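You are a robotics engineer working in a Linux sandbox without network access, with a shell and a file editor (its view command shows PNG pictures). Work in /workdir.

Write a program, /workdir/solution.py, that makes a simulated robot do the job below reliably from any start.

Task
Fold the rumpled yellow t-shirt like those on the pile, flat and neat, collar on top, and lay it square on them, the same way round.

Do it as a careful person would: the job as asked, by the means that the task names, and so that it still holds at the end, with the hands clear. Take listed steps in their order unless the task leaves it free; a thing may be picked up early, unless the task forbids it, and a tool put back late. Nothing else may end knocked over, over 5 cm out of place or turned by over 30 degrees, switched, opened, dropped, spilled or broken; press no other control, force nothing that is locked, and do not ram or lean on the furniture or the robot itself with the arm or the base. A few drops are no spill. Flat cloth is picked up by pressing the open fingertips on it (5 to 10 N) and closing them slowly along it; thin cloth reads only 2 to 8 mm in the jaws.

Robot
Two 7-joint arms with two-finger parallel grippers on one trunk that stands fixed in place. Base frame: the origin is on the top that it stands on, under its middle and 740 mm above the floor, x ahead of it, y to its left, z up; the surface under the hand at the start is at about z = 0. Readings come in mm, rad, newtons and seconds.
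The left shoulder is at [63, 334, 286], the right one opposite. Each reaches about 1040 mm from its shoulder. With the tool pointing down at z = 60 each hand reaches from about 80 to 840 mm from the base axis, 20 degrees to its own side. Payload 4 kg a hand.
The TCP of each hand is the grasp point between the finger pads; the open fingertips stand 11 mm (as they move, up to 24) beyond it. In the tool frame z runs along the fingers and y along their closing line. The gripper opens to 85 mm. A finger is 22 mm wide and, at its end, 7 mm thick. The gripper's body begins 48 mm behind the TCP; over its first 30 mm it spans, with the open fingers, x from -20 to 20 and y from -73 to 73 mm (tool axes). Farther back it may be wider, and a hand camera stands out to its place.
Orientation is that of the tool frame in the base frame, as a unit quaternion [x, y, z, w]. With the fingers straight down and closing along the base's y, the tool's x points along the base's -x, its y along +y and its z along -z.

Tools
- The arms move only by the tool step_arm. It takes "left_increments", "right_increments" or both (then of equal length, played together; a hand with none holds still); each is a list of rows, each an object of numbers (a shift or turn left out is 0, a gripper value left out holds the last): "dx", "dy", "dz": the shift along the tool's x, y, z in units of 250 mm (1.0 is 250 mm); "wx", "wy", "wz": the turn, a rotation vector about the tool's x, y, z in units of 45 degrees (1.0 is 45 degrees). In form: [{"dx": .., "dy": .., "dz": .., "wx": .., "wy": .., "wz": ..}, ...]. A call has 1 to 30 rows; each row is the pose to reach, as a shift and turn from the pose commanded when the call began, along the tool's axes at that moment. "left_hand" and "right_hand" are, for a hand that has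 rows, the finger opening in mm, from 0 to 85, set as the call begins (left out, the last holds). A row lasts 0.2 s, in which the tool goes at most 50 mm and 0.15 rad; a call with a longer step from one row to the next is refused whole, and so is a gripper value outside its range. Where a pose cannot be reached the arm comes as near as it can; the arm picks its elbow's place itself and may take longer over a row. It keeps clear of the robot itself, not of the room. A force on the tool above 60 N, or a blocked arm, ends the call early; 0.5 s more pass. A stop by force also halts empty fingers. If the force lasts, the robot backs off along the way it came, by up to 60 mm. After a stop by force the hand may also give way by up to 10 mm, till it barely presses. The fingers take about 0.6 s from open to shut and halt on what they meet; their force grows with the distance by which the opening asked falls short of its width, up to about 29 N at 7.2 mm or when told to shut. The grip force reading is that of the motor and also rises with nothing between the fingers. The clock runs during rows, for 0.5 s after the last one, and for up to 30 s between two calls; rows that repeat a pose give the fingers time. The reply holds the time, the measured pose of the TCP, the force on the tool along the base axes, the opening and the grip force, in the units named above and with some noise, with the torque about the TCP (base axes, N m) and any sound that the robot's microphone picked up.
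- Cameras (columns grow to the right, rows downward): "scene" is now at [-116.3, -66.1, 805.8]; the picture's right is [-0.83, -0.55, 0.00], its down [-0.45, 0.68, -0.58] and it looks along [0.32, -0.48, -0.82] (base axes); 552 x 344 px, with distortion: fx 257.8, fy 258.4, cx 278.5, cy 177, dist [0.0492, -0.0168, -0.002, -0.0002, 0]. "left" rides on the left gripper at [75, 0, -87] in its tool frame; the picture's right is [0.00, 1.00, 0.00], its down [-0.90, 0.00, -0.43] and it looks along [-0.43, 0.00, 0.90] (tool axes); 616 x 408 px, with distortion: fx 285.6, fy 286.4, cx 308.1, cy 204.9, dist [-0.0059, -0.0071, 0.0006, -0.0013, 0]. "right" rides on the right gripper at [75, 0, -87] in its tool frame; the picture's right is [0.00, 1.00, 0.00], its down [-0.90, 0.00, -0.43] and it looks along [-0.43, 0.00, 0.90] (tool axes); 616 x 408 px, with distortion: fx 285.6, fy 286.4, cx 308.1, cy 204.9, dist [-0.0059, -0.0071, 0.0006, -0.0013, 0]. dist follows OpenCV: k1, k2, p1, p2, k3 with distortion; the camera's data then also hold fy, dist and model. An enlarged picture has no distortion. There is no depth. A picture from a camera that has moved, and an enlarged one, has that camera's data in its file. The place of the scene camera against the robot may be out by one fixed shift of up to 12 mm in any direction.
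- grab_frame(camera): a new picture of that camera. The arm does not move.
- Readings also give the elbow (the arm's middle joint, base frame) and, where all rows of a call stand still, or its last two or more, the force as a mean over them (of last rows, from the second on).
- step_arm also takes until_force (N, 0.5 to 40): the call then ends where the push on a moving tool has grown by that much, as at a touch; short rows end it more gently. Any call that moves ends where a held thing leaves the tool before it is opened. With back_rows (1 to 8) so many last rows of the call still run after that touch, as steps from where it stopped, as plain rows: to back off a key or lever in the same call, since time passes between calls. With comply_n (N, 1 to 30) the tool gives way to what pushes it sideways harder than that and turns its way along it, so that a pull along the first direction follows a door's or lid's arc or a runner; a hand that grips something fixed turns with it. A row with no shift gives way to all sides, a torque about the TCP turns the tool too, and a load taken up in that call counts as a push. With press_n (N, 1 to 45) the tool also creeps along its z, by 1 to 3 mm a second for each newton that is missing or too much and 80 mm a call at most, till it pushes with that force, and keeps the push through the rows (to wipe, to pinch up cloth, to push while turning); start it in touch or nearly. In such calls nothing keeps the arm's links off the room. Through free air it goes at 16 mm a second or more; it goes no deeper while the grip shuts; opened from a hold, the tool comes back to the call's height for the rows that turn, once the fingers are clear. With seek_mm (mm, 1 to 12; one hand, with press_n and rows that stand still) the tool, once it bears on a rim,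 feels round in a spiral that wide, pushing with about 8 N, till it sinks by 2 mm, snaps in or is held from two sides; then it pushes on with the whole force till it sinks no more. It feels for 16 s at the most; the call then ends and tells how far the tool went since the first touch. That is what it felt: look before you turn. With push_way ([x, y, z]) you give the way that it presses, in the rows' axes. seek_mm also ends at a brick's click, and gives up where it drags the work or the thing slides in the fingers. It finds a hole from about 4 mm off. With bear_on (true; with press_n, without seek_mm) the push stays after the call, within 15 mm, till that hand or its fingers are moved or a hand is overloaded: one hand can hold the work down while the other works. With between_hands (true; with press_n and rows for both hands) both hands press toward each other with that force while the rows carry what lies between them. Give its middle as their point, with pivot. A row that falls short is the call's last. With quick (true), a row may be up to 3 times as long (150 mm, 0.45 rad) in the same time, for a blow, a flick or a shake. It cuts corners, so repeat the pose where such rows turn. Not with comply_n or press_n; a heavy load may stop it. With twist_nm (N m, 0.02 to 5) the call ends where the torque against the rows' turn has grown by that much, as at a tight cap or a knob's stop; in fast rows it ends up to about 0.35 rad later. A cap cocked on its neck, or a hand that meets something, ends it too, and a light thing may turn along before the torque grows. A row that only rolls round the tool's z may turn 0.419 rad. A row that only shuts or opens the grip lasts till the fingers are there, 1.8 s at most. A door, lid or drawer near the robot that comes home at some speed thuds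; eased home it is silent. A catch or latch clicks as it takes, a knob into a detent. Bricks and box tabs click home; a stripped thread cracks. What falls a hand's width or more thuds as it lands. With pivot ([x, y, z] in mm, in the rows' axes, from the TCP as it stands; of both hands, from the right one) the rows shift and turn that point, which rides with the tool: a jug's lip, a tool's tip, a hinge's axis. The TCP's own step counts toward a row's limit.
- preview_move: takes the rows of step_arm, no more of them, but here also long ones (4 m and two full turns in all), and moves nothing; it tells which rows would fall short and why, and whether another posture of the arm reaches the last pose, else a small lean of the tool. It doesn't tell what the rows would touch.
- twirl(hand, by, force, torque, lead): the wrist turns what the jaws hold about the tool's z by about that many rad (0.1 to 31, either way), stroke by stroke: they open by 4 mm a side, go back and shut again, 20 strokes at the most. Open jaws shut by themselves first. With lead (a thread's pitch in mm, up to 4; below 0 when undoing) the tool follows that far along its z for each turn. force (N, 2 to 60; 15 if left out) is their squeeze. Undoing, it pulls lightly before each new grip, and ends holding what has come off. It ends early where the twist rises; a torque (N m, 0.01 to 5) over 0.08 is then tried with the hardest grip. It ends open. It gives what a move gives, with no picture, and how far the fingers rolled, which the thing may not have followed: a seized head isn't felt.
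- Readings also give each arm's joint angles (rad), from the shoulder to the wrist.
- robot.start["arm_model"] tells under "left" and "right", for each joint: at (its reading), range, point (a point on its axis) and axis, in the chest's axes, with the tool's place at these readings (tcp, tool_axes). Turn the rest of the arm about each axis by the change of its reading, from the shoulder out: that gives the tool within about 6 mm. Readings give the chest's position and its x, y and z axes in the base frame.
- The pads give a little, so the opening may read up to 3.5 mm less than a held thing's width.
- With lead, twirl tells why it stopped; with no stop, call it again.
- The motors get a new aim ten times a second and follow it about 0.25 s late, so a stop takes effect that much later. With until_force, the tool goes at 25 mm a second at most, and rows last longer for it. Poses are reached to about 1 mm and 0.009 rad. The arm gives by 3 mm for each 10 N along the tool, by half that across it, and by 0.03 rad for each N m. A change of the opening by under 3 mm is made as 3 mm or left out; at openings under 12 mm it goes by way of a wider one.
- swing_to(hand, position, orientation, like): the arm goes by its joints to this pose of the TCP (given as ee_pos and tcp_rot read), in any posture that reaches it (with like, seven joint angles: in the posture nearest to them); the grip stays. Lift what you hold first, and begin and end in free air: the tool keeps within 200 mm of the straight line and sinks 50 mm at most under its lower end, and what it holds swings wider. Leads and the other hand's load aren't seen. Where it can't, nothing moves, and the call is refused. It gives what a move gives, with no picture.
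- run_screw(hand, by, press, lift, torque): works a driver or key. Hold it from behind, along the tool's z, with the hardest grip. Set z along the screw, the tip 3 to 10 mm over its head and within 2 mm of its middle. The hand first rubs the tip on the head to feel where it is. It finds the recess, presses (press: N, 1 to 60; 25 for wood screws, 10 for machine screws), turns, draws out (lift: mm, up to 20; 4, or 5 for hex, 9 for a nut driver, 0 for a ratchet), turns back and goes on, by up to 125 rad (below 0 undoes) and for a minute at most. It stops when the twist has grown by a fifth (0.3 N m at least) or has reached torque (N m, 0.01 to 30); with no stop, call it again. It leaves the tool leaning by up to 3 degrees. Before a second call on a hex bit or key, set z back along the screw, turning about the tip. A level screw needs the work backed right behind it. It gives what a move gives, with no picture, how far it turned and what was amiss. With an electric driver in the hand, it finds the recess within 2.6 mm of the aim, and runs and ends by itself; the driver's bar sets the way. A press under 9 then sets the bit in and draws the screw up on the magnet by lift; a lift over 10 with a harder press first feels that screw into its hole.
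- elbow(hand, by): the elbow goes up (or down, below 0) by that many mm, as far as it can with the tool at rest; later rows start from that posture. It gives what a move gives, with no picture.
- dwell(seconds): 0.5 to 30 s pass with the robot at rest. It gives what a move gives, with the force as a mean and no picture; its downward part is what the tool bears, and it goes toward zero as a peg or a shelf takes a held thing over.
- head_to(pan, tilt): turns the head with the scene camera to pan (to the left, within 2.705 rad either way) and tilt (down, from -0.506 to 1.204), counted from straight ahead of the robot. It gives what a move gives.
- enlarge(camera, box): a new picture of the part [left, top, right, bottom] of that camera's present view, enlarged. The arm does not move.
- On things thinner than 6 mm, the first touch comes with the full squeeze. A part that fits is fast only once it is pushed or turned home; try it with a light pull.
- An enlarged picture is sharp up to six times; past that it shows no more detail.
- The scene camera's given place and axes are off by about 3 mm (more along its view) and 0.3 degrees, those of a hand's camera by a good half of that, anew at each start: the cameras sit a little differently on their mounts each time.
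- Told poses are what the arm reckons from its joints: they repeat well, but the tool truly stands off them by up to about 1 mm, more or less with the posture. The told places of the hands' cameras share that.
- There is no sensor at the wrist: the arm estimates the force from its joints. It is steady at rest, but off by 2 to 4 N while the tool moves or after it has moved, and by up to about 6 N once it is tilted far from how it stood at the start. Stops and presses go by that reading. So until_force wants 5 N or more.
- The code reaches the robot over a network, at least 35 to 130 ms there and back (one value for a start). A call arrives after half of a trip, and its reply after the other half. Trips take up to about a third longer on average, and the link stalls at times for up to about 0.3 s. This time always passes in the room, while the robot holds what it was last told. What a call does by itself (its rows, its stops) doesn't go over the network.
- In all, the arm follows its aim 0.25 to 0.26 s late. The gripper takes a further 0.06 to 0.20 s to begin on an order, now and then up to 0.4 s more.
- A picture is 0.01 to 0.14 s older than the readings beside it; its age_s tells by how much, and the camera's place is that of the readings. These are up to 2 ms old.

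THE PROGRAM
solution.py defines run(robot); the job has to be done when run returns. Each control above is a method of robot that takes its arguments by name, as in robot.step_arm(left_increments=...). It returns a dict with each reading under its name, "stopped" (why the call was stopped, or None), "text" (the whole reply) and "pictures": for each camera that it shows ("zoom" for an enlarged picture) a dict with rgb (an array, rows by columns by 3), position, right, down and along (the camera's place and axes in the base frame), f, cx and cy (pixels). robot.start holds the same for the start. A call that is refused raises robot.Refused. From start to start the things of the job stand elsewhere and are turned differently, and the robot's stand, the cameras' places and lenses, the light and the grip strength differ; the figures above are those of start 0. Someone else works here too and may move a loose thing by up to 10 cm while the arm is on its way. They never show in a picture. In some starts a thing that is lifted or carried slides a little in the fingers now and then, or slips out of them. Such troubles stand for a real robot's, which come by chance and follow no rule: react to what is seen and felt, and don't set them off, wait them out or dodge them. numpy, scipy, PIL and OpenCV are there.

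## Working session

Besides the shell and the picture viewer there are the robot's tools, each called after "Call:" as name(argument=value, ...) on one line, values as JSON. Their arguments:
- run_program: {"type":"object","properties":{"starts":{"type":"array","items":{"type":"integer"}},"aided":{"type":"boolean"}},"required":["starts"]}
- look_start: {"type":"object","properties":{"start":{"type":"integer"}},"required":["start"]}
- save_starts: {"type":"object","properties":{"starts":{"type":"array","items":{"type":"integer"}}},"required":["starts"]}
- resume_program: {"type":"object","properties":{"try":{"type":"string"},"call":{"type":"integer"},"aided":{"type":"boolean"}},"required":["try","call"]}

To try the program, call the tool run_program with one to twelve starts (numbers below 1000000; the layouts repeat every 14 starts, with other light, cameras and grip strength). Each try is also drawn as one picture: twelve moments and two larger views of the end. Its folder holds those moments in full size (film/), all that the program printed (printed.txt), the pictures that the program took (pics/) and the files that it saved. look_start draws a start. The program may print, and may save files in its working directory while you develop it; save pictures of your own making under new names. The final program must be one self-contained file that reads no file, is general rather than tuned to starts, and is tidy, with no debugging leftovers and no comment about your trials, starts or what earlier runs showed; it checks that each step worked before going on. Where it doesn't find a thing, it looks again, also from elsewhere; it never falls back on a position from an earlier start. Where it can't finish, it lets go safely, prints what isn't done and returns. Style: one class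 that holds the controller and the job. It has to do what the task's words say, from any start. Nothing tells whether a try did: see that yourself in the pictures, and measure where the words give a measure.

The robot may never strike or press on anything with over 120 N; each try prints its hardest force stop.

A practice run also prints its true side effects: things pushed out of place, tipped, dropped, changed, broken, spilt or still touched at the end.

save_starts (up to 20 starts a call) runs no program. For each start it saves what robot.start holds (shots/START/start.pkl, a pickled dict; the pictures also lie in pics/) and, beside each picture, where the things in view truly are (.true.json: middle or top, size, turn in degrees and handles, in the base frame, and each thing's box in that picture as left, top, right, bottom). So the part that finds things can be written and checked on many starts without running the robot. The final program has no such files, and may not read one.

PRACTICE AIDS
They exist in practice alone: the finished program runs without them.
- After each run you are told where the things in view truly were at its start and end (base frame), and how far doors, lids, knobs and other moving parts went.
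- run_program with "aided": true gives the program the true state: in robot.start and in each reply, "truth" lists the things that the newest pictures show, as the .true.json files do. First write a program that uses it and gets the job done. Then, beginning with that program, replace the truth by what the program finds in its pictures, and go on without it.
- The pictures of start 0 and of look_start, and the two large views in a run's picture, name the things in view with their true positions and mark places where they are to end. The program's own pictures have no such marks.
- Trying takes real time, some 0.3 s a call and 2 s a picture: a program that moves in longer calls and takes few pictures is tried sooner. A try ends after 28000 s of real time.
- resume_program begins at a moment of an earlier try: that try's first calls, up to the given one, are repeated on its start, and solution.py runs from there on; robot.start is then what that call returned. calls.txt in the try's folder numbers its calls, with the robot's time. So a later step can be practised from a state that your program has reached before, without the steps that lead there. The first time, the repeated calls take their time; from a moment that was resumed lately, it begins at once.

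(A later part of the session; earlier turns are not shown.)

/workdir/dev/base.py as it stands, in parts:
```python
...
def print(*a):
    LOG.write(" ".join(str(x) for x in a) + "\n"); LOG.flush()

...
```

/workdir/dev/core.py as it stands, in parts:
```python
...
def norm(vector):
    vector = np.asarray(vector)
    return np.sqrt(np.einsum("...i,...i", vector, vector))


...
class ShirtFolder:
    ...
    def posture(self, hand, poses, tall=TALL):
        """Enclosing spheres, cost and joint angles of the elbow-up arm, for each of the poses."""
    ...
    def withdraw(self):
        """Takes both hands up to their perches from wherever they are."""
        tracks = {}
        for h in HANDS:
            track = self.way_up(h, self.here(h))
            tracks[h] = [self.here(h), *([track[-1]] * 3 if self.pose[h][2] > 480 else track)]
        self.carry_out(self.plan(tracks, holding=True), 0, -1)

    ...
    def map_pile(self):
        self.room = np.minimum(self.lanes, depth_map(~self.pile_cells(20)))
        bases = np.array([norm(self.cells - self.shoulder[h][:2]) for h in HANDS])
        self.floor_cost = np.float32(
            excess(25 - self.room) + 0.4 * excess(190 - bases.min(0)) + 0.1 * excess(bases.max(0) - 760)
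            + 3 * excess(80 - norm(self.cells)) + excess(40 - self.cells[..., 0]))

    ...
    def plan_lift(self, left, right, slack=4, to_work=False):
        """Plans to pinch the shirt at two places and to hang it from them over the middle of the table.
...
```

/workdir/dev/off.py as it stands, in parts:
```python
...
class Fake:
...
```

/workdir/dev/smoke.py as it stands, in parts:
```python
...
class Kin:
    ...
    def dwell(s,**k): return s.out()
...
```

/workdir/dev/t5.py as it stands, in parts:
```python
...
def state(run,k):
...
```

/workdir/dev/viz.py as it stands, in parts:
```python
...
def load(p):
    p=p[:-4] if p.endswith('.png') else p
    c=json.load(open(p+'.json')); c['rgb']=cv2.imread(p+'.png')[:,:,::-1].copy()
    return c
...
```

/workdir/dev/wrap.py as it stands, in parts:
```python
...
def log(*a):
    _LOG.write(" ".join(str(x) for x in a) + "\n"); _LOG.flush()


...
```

View /workdir/v/s.png

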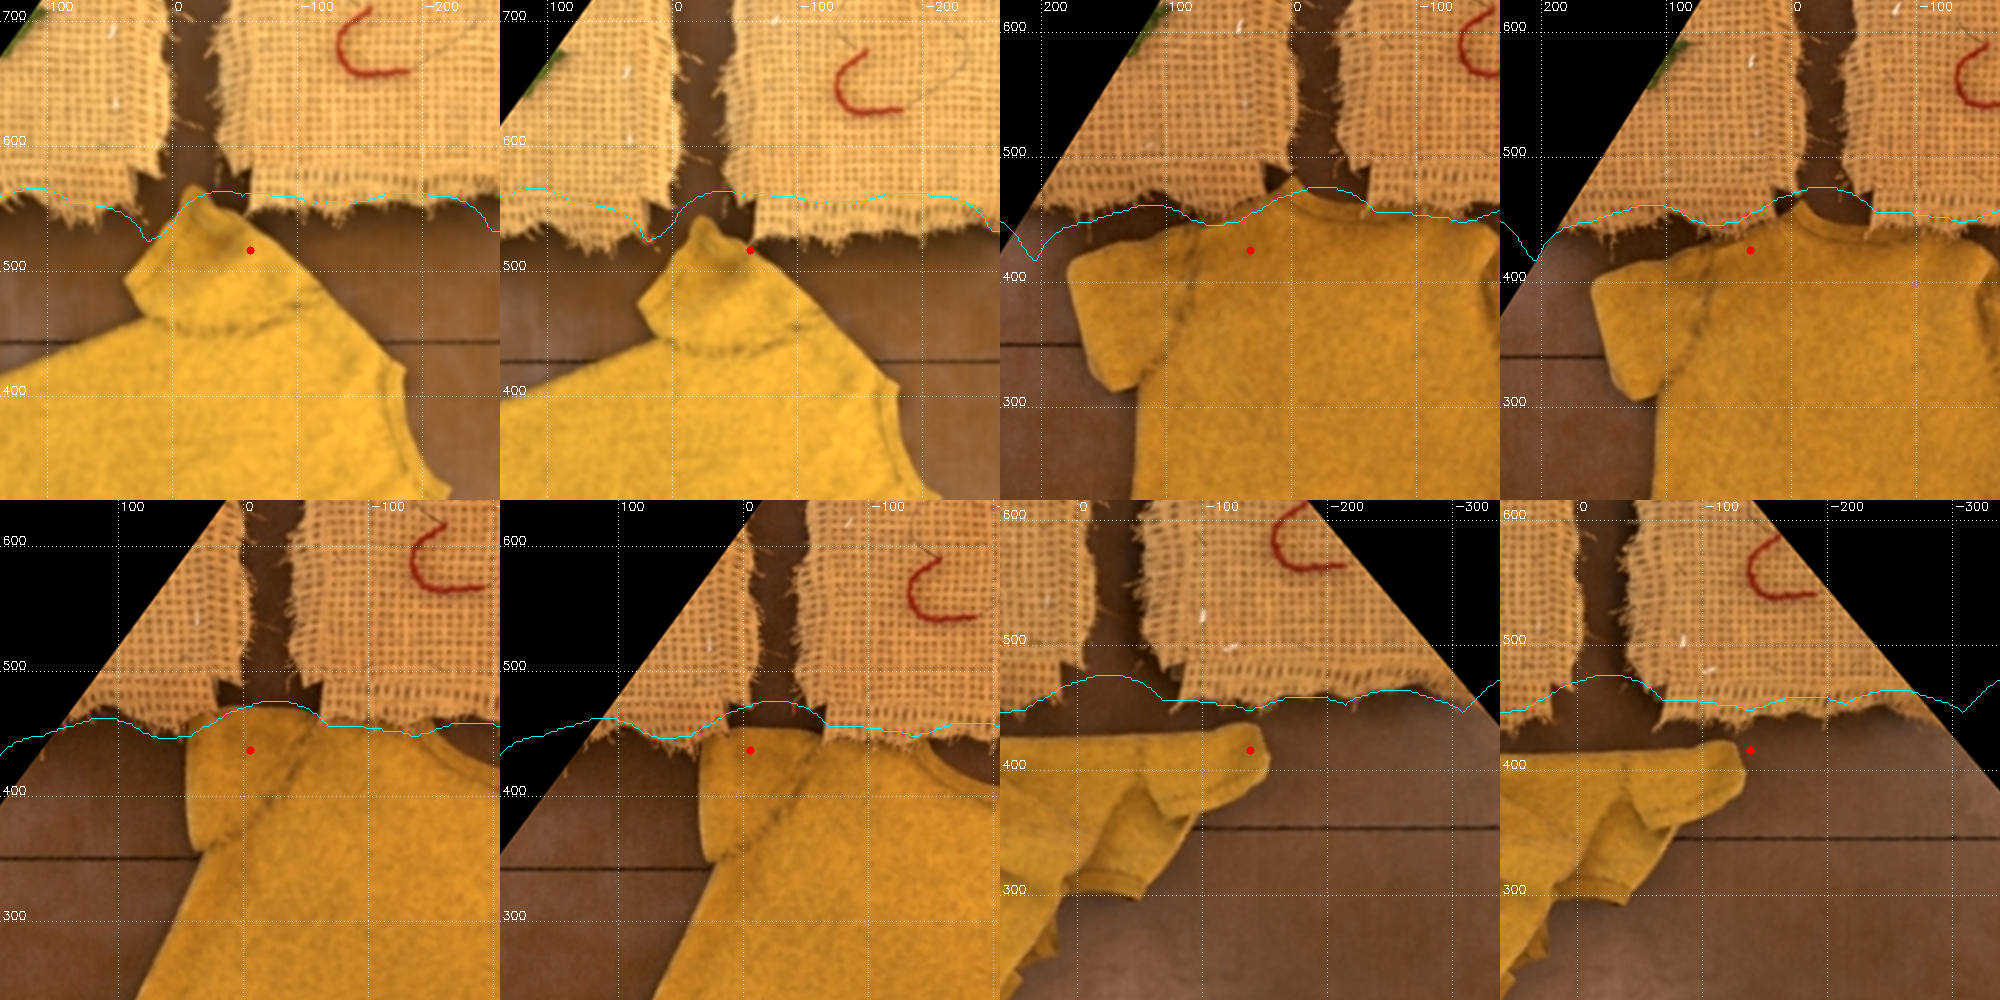

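```bash
cd /workdir; export OMP_NUM_THREADS=1; grep -B14 -m1 'TROUBLE in pinch an arm' runs/035_start50/log.txt | head -8 | cut -c1-300; cat > dev/t21.py <<'P'
import sys,re; sys.path.insert(0,'/workdir/dev')
from smoke import *
def restore(run,s):
    f=ShirtFolder(Fake(s)); vars(f).update(pickle.load(open(f"/workdir/runs/{run}/state.pkl","rb")))
    f.lanes=cv2.imread(f"/workdir/runs/{run}/room.png",0).astype(np.float32)-128; f.map_pile()
    f.robot=Kin(f.robot.start); f.reply=f.robot.dwell(); f.withdraw()
    return f
if __name__=='__main__':
    f=restore('035_start50',0)
    m=f.robot.start['arm_model']['left']; print(np.array(m['point']),np.array(m['axis']),m['at'],m['tcp'],f.shoulder)
    L=open('/workdir/runs/035_start50/log.txt').read()
    g=eval(re.findall(r'> lay_face_down \((\(\(.*\)\)), True, True',L)[0]); print(g)
    for tw in (False,True):
        p=f.plan_lift(*g[::-1],5,tw); print(p.cost)
        P=p.poses['left'][p.marks[2]-1:p.marks[4]+1]
        sp,c,j=f.posture('left',P); print(np.c_[P,c,j,norm(sp[:,7]-f.shoulder['left'])])
P
python3 dev/t21.py
```

```text
[195s 648r] > pinch ({cost=138.91}, 32)
  #78 [201.8] swin 0 {'hand': 'left'} |l [71, 146, 540] F=[1.0, 1.3, -1.3] w=40.2 g=0.2 j=[1.4, -0.4, -0.0, 1.4, -0.1, 1.8, -1.8] 
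  #79 [210.3] swin 0 {'hand': 'right'} |r [144, -166, 540] F=[0.0, -0.6, 0.8] w=85.0 g=0.1 j=[0.7, -0.4, 0.0, 1.4, -0.2, 1.9, 2.7] 
  #80 [213.0] step 5 {'quick': True, 'left_hand': 32.0, 'right_hand': 32.0} |l [73, 103, 490] F=[-0.5, 0.7, -1.2] w=32.0 g=0.0 j=[1.3, -0.3, -0.1, 1.5, -0.0, 1.8, -1.8] |r [340, 236, 423] F=[-0.7, -0.4, -0.3] w=32.4 g=0.0 j=[0.9, 0.7, -0.3, 0.6, 0.1, 1.6, 2.4] 
  #81 [215.5] step 9 {} |l [67, 137, 108] F=[-0.6, 1.7, -0.4] w=32.0 g=0.1 j=[1.6, 0.2, -0.2, 2.5, 0.4, 0.6, -2.6] |r [343, 244, 110] F=[-0.6, -0.4, -0.4] w=32.4 g=0.1 j=[1.0, 1.1, -0.2, 0.6, 0.1, 1.6, 2.4] 
  #82 [217.3] step 7 {} |l [68, 137, 100] F=[-0.4, 2.1, -2.8] w=32.0 g=0.1 j=[1.3, 0.2, -0.4, 2.5, 0.4, 0.5, -2.5] |r [343, 244, 96] F=[-0.2, 0.6, -1.3] w=32.4 g=0.0 j=[1.0, 1.2, -0.2, 0.6, 0.1, 1.6, 2.4] 
    NOTE ['left hand out of reach, approached as far as the arm can: row 1 (row 1: joint 4 at its end (1 is at the shoulder); short by 3.0 mm and 0.035 rad)']
  #83 [218.4] dwel  {'seconds': 0.5} 
[[  60.   330.  -128.3]
 [  63.4  334.2    0. ]
 [ 182.7  244.6  148.5]
 [ 294.2  145.   296.7]
 [ 456.8   14.8  307. ]
 [ 541.2  -48.9  312.3]
 [ 541.2  -49.1  144.9]] [[ 0.    0.   -1.  ]
 [ 0.63  0.77  0.  ]
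 [ 0.55 -0.45  0.71]
 [ 0.6   0.8   0.04]
 [ 0.8  -0.6   0.05]
 [ 0.6   0.8  -0.  ]
 [ 0.   -0.   -1.  ]] [0.68661, 0.78732, 0.06283, 0.73374, -0.04468, 1.62089, 2.49652] [541.2, -49.2, 2.8] {'left': array([ 59.9, 330. , 285.8]), 'right': array([  59.9, -330. ,  285.8])}
((338.97, 242.98, 28, 1.94), (71.26, 138.26, 28, 1.94))
84.34670446188969
[[ 68.82 128.8  203.5    0.37   0.15   0.     0.07   1.75  -0.1    0.     2.34   0.18   0.94   0.91 303.57]
 [ 66.04 136.24 108.     0.37   0.26   0.1    0.24   1.89   0.26   0.     2.46   0.37   0.63   0.56 265.24]
 [ 64.73 135.73  28.     0.37   0.33   0.13   3.59   1.96   0.6    0.     2.5    0.74   0.38   0.08 253.23]
 [ 73.59 136.17  70.     0.37   0.     0.15   0.94   1.51   0.37   0.     2.49   0.02   0.43   1.24 257.08]]
126.50496643463124
[[ 68.82 128.8  203.5    3.51   0.15   0.     0.07   1.75  -0.1    0.     2.34   0.18   0.94  -2.23 303.57]
 [ 67.34 136.74 108.     3.51   0.2    0.08   1.41   1.81   0.22   0.     2.49   0.32   0.57  -2.46 255.77]
 [ 84.32 143.31  28.     3.51  -0.65  -0.25  82.31   0.5    0.83   0.     2.54  -1.12   0.58   0.31 240.72]
 [ 79.59 136.17  70.     3.51  -0.3    0.15   0.34   1.14   0.45   0.     2.43  -0.39   0.57  -1.14 274.9 ]]
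```

```bash
cd /workdir; ls; ls dev; wc -l dev/core.py; sed -n 1,330p dev/core.py
```

```text
__pycache__
dev
pics
runs
shots
solution.py
start0
v
__pycache__
base.py
core.py
core_v1.py
core_v2.py
core_v3.py
core_v4.py
core_v5.py
core_v6.py
dry.py
endv.py
job25.py
job29.py
job30.py
job31.py
job32.py
job33.py
job35.py
last.sh
layv.py
mk.sh
mk2.sh
moves.sh
near.py
off.py
prof.py
shots.py
smoke.py
stackv.py
t1.py
t10.py
t11.py
t12.py
t13.py
t14.py
t15.py
t16.py
t17.py
t18.py
t19.py
t2.py
t20.py
t21.py
t3.py
t4.py
t5.py
t6.py
t7.py
t8.py
t9.py
viz.py
wrap.py
1343 dev/core.py
"""Folds a rumpled t-shirt and lays it on the pile of folded ones.

Lengths are in mm and angles in rad, in the base frame. A pose of a hand is
(x, y, z, yaw, lean x, lean y): the fingers point down and lean toward the lean
vector. A track is a list of (x, y, z, line), where line is the direction of the
jaws' closing line. On the shirt, v runs from the hem to the collar and u to the
left of that.
"""
import itertools
from contextlib import suppress
from types import SimpleNamespace

import cv2
import numpy as np
from scipy.optimize import minimize
from scipy.spatial.transform import Rotation

HANDS = ("left", "right")
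SIDE = {"left": 1, "right": -1}
OTHER = {"left": "right", "right": "left"}
UPPER_ARM, FOREARM, TOOL = 420.8, 314.3, 309.5
DOWN = Rotation.from_quat([0, 1, 0, 0])
# Spheres that enclose the wrist, gripper and camera: tool x, tool z, radius.
TOOL_SPHERES = np.array([[0, -310, 46], [0, -245, 42], [0, -180, 46], [48, -190, 42],
                         [0, -115, 45], [72, -95, 28], [0, -60, 48], [0, -5, 33]], float)
RADII = np.array([48, 48, 48, 48, 48, 42, 42, *TOOL_SPHERES[:, 2]])
# Upright cylinders to keep out of, round the post of the head: place, top, radius, weight.
HEAD_POST = [((0, 0), 450, 55, 2), ((0, 0), 450, 42, 14), ((-45, 0), 900, 50, 10)]
LEANS = np.array([(a, b) for a in np.arange(-6, 7) * 0.15 for b in np.arange(-6, 7) * 0.15
                  if np.hypot(a, b) < 0.91])
ANY_WAY = [(np.pi / 2 + a, np.pi * back + a) for a in np.linspace(-1.2, 1.2, 9) for back in (0, 1)]
FINGERTIP = 20        # how far the pinched cloth is beyond the TCP
PUSH_Z = 18           # height of the TCP with the open fingers against the lowest shirt of the pile
TOUCH_Z = 28          # height of the TCP with the fingertips just over the table
PARKED = 0.6          # how far outward an idle arm is turned
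PERCH_Z = 540         # height at which the arms pass over whatever stands on the table
LOW, TALL = 60, 440   # least and greatest height assumed for whatever stands on the table
FEASIBLE = 150        # highest cost of a plan that is carried out
LIFTS = 14            # most lifts spent on spreading the shirt out, in one attempt
ATTEMPTS = 4
# What a lift was: by which parts the shirt was taken, whether it then went onto the working place.
TIP, PAIR, SHOULDERS, HEM, HEM_TO_WORK, MISHAP = "tip", "pair", "shoulders", "hem", "hem to work", "mishap"

CELL, ORIGIN, GRID = 2.0, np.array([-250.0, -1000.0]), (700, 1000)

HALF_BODY, LENGTH = 158, 430
HALF_SHIRT = [(HALF_BODY, 0), (HALF_BODY, 250), (195, 237), (240, 325), (150, 385), (55, 430), (0, 420)]


def unit(angle):
    return np.stack([np.cos(angle), np.sin(angle)], -1)


def bearing(vector):
    return np.arctan2(vector[..., 1], vector[..., 0])


def wrap(angle, period=2 * np.pi):
    return (angle + period / 2) % period - period / 2


def norm(vector):
    vector = np.asarray(vector)
    return np.sqrt(np.einsum("...i,...i", vector, vector))


def excess(value):
    """Cost of overstepping a limit by so many mm."""
    return (np.maximum(value, 0) / 10) ** 2


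def rotation(pose):
    return Rotation.from_rotvec([pose[5], -pose[4], 0]) * Rotation.from_rotvec([0, 0, pose[3]]) * DOWN


def to_table(frame, points):
    """Points (u, v) of a frame (x, y, direction of v) in the base frame."""
    points = np.asarray(points, float)
    return frame[:2] + points[..., :1] * unit(frame[2] + np.pi / 2) + points[..., 1:] * unit(frame[2])


def to_frame(frame, points):
    return (np.asarray(points) - frame[:2]) @ np.array([unit(frame[2] + np.pi / 2), unit(frame[2])]).T


def sample(grid, points):
    """Values of a map of the table at these points."""
    cells = ((np.asarray(points)[..., :2] - ORIGIN) / CELL).astype(np.float32)
    flat = cells.reshape(1, -1, 2) if cells.ndim < 3 else cells
    return cv2.remap(grid, flat, None, cv2.INTER_LINEAR, borderMode=cv2.BORDER_REPLICATE).reshape(cells.shape[:-1])


def disc(radius):
    size = 2 * int(round(radius / CELL)) + 1
    return cv2.getStructuringElement(cv2.MORPH_ELLIPSE, (size, size))


def depth_map(mask):
    """Distance to the edge of a mask: positive inside, negative outside."""
    mask = mask.astype(np.uint8)
    return CELL * (cv2.distanceTransform(mask, cv2.DIST_L2, 5) - cv2.distanceTransform(1 - mask, cv2.DIST_L2, 5))


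class Trouble(Exception):
    """A step did not go as planned."""


class ShirtFolder:
    def __init__(self, robot):
        self.robot = robot
        self.reply = robot.dwell(seconds=0.5)
        model, chest = robot.start["arm_model"], np.array(self.reply["chest position"])
        self.shoulder = {h: chest + [*model[h]["point"][0][:2], model[h]["point"][1][2]] for h in HANDS}
        self.cells = ORIGIN + CELL * np.stack(np.meshgrid(*map(np.arange, GRID)), -1)
        self.lanes = None         # distance to the nearest thing on the table, other than the shirts
        self.room = np.full(GRID[::-1], 1000, np.float32)     # the same, counting the pile
        self.floor_cost = None    # how unfit each place is for the shirt
        self.pile = None
        self.way_back = []        # frames through which the pile has been slid
        self.laden = False        # whether the shirt may be on the pile
        self.failures = 0
        self.shirt_at = None
        self.work = None
        self.work_middle = None
        self.released = None
        self.random = np.random.default_rng(0)
        self.pose = {}
        self.read_poses(HANDS)

    # ------------------------------------------------------------------ planning

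    def azimuth(self, hand, point):
        return bearing(np.asarray(point)[..., :2] - self.shoulder[hand][:2])

    def nearer_hand(self, point):
        return min(HANDS, key=lambda h: norm(point - self.shoulder[h][:2]))

    def posture(self, hand, poses, tall=TALL):
        """Enclosing spheres, cost and joint angles of the elbow-up arm, for each of the poses."""
        point, yaw, leans = poses[:, :3], poses[:, 3], poses[:, 4:]
        tilt = Rotation.from_rotvec(np.c_[leans[:, 1], -leans[:, 0], np.zeros(len(leans))])
        tool_z, tool_x = tilt.apply([0, 0, -1]), tilt.apply(np.c_[-unit(yaw), np.zeros(len(leans))])
        shoulder, wrist = self.shoulder[hand], point - TOOL * tool_z
        reach, radius, azimuth = norm(wrist - shoulder), norm((wrist - shoulder)[:, :2]), self.azimuth(hand, wrist)
        rise = np.arctan2(wrist[:, 2] - shoulder[2], radius) + np.arccos(np.clip(
            (reach ** 2 + UPPER_ARM ** 2 - FOREARM ** 2) / (2 * UPPER_ARM * reach), -1, 1))
        upper = np.c_[unit(azimuth) * np.cos(rise)[:, None], np.sin(rise)]
        elbow = shoulder + UPPER_ARM * upper
        fore = (wrist - elbow) / norm(wrist - elbow)[:, None]
        hinge, level_hinge = np.cross(fore, tool_z), np.c_[unit(azimuth + np.pi / 2), np.zeros(len(leans))]
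        bend = np.arccos(np.clip((fore * tool_z).sum(1), -1, 1))
        twist = np.arctan2((np.cross(level_hinge, hinge) * fore).sum(1), (level_hinge * hinge).sum(1))
        roll = np.arctan2((tool_x * hinge).sum(1), (tool_x * np.cross(tool_z, hinge)).sum(1))
        plain_roll = yaw - azimuth - np.pi
        roll = plain_roll + wrap(roll - plain_roll)

        spheres = np.stack([shoulder + upper * UPPER_ARM * k for k in (0, 0.25, 0.5, 0.75, 1)]
                           + [elbow + (wrist - elbow) * k for k in (0.33, 0.67)]
                           + [point + x * tool_x + z * tool_z for x, z, _ in TOOL_SPHERES], 1)
        height = spheres[..., 2]
        room = np.maximum(sample(self.room, spheres), 0)
        cost = 0.2 * excess(25 + RADII - np.hypot(room, np.maximum(height - tall, 0)))[:, 2:].sum(1)
        cost += 25 * excess(8 + RADII[-1] - np.hypot(room[:, -1], np.maximum(height[:, -1] - min(tall, LOW), 0)))
        cost += excess(RADII + 8 - height)[:, :-1].sum(1)
        for place, top, width, weight in [*HEAD_POST, *((self.shoulder[h][:2], 300, 70, 2) for h in HANDS)]:
            gap = np.hypot(norm(spheres[:, 5:, :2] - place), np.maximum(height[:, 5:] - top, 0)) - RADII[5:] - width
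            cost += weight * excess(-gap).sum(1)
        cost += 3 * (excess(262 - reach) + 25 * excess(250 - reach) + excess(reach - 715) + 12 * excess(reach - 726)
                     + excess(90 - radius) + excess(300 * (bend - 1.88)) + excess(300 * (abs(roll) - 2.7)))
        cost += 3 * excess(170 - norm(point[:, :2] - self.shoulder[OTHER[hand]][:2]))
        cost += excess(200 * (0.25 - bend)) + excess(50 * (abs(twist) - 1.2)) + 3 * norm(leans) ** 2
        sign = -SIDE[hand]
        joints = np.c_[sign * azimuth, np.pi / 2 - rise, np.zeros(len(leans)),
                       np.arccos(np.clip((upper * fore).sum(1), -1, 1)), -sign * twist, bend, sign * roll]
        return spheres.astype(np.float32), cost, joints

    def choices(self, hand, track, holding, tall):
        """For each usable way round of the jaws: the best leans at every point of the track."""
        if holding:
            turns = [track[0, 3] + np.pi / 2 + np.pi * round((self.pose[hand][3] - track[0, 3] - np.pi / 2) / np.pi)]
        else:
            ideal = self.azimuth(hand, track[len(track) // 2]) + np.pi - (track[len(track) // 2, 3] - track[0, 3])
            first = ideal + wrap(track[0, 3] + np.pi / 2 - ideal, np.pi)
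            turns = [first, first - np.copysign(np.pi, first - ideal)]
        leans = []
        for line, *fixed in track[:, 3:]:
            along, across = (np.arange(-10, 11)[:, None] * 0.07 if np.isnan(lean) else np.array([[lean]]) for lean in fixed)
            leans.append(LEANS if np.isnan(fixed).all() else along * unit(line) + across * unit(line + np.pi / 2))
        if holding:
            leans[0] = self.pose[hand][None, 4:]
        counts = [len(options) for options in leans]
        found = []
        for turn in turns:
            poses = np.c_[np.repeat(track[:, :4] + [0, 0, 0, turn - track[0, 3]], counts, 0), np.concatenate(leans)]
            poses[:, :2] -= FINGERTIP * poses[:, 4:]
            # Near the end of the wrist's range the jaws lag behind, and the cloth takes the twist.
            roll = poses[:, 3] - self.azimuth(hand, poses) - np.pi
            lag = roll - np.clip(roll, -2.5, 2.5)
            lag[0] *= not holding
            poses[:, 3] -= lag
            spheres, cost, _ = self.posture(hand, poses, tall)
            cost += 14 * lag ** 2
            steps = []
            for part in np.split(np.arange(len(poses)), np.cumsum(counts)[:-1]):
                best = part[np.argsort(cost[part])[:36]]
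                steps.append(SimpleNamespace(poses=poses[best], spheres=spheres[best], cost=cost[best]))
            found.append((sum(step.cost[0] for step in steps), steps))
        least = min(total for total, _ in found)
        return [steps for total, steps in found if total < least + 30]

    @staticmethod
    def crowding(first, second):
        """Cost of the two arms' nearness, for every pair of their postures."""
        a, b = first.transpose(1, 0, 2), second.transpose(1, 0, 2)
        bound_a, bound_b = (RADII + norm(arm - arm[:, :1]).max(1) for arm in (a, b))
        i, j = np.nonzero(norm(a[:, None, 0] - b[:, 0]) < bound_a[:, None] + bound_b + 70)
        squared = norm(a)[i, :, None] ** 2 + norm(b)[j, None] ** 2 - 2 * a[i] @ b[j].transpose(0, 2, 1)
        gap = (np.sqrt(abs(squared)) - np.float32(RADII[i] + RADII[j])[:, None, None]).min(0, initial=70)
        return 0.15 * excess(70 - gap) + 4 * excess(30 - gap)

    def plan(self, tracks, holding=False, tall=TALL):
        """Picks yaws and leans along the tracks, so that the arms reach and keep clear.

        A point of a track may go on with a fixed lean along the closing line and one across it.
        The plan holds its cost, the hands' poses, and where among these the points are.
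        """
        hands = list(tracks)
        keys = np.array([[(*point, np.nan, np.nan)[:6] for point in tracks[h]] for h in hands], float)
        parts = np.ceil(np.maximum(norm(np.diff(keys[..., :3], axis=1)) / 110,
                                   abs(np.diff(keys[..., 3], axis=1)) / 0.6).max(0) + 1e-6).astype(int)
        marks = np.r_[0, np.cumsum(parts)]
        options = [self.choices(h, np.c_[tuple(np.interp(np.arange(marks[-1] + 1), marks, c) for c in key.T)], holding, tall)
                   for h, key in zip(hands, keys)]
        idle = OTHER[hands[0]]
        parked = self.posture(idle, self.perch_pose(idle, SIDE[idle] * PARKED)[None])[0]
        best = None
        for arms in itertools.product(*options):
            total, history = 0, []
            for i, steps in enumerate(zip(*arms)):
                if i:
                    sources = []
                    for axis, (arm, step) in enumerate(zip(arms, steps)):
                        change = 12 * norm(step.poses[:, None, 4:] - arm[i - 1].poses[:, 4:]) ** 2
                        moved = np.moveaxis(total, axis, -1)[..., None, :] + change
                        sources.append(np.moveaxis(moved.argmin(-1), -1, axis))
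                        total = np.moveaxis(moved.min(-1), -1, axis)
                    history.append(sources)
                if len(steps) == 1:
                    total = total + steps[0].cost + self.crowding(steps[0].spheres, parked)[:, 0]
                else:
                    total = total + steps[0].cost[:, None] + steps[1].cost + self.crowding(steps[0].spheres, steps[1].spheres)
            if best is None or total.min() < best[0].min():
                best = total, history, arms
        total, history, arms = best
        picks = [list(np.unravel_index(total.argmin(), total.shape))]
        for sources in reversed(history):
            pick = list(picks[0])
            for axis in reversed(range(len(hands))):
                pick[axis] = sources[axis][tuple(pick)]
            picks.insert(0, pick)
        poses = {h: np.array([step.poses[pick[k]] for step, pick in zip(arms[k], picks)]) for k, h in enumerate(hands)}
        return SimpleNamespace(cost=float(total.min()), poses=poses, marks=marks)

    def way_up(self, hand, start):
        """Track from a point near the table to the arm's perch, high up beside its shoulder."""
        x, y, z, line = start[:4]
        radius = norm(np.array([x, y]) - self.shoulder[hand][:2])
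        outward = unit(self.azimuth(hand, start))
        high = self.shoulder[hand][:2] + max(radius, 230) * outward
        return [(x, y, z + 80, line), (*high, max(z + 80, np.clip(1250 - 1.3 * radius, 150, 490)), line),
                (*(self.shoulder[hand][:2] + 190 * outward), PERCH_Z, line)]

    def plan_visit(self, tracks, tilt=0.0, leave=True, tall=TALL):
        """Plans tracks that begin with a pinch, with the way there from the perches and back."""
        whole = {}
        for h, (first, *rest) in tracks.items():
            over, *higher = self.way_up(h, first)
            leans = (-tilt, *first[5:])
            whole[h] = [*higher[::-1], (*over, *leans), (*first[:4], *leans), *rest,
                        *(self.way_up(h, [first, *rest][-1]) if leave else [])]
        return self.plan(whole, tall=tall)

    # -------------------------------------------------------------------- moving

    def command(self, tool, **arguments):
        try:
            self.reply = getattr(self.robot, tool)(**arguments)
        except self.robot.Refused as refusal:
            raise Trouble(f"the robot refused {tool}") from refusal

    def read_poses(self, hands):
        for h in hands:
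            turn, place = Rotation.from_quat(self.reply[h + "_tcp_rot"]), np.array(self.reply[h + "_ee_pos"])
            along = turn.apply([0, 0, 1])
            lean = along[:2] / np.sinc(np.arccos(np.clip(-along[2], -1, 1)) / np.pi)
            yaw = (Rotation.from_rotvec([lean[1], -lean[0], 0]).inv() * turn * DOWN.inv()).as_rotvec()[2]
            near = self.pose[h][3] if h in self.pose else (
                self.azimuth(h, place) + np.pi - SIDE[h] * self.reply[h + "_joint angles"][6])
            self.pose[h] = np.array([*place, near + wrap(yaw - near), *lean])

    def here(self, hand):
        pose = self.pose[hand]
        return np.array([*(pose[:2] + FINGERTIP * pose[4:]), pose[2], pose[3] - np.pi / 2])

    def step(self, rows, opening=None, **options):
        """One call of step_arm through these poses; tells whether the hands got to the last."""
        for h, poses in rows.items():
            back = rotation(self.pose[h]).inv()
            options[h + "_increments"] = [
                dict(zip(("dx", "dy", "dz", "wx", "wy", "wz"),
                         map(float, (*back.apply(pose[:3] - self.pose[h][:3]) / 250,
                                     *(back * rotation(pose)).as_rotvec() / (np.pi / 4))))) for pose in poses]
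            if opening is not None:
                options[h + "_hand"] = float(opening)
        self.command("step_arm", **options)
        self.pose.update({h: np.array(poses[-1]) for h, poses in rows.items()})
        stopped, text = self.reply["stopped"], self.reply["text"]
        limit = 40 if "quick" in options and "out of reach" not in text else 8
        if "blocked" in text or not (stopped or "press_n" in options or self.on_course(rows, limit)):
            self.command("dwell", seconds=0.5)
        arrived = not stopped and self.on_course(rows, limit)
        if not arrived or "press_n" in options:
            self.read_poses(rows)
        return arrived

    def on_course(self, hands, limit):
        """Whether the hands are within so many mm, and hundredths of a rad, of their poses."""
        return all(norm(self.reply[h + "_ee_pos"] - self.pose[h][:3]) < limit
                   and (Rotation.from_quat(self.reply[h + "_tcp_rot"]).inv() * rotation(self.pose[h])).magnitude() < limit / 100
                   for h in hands)
```

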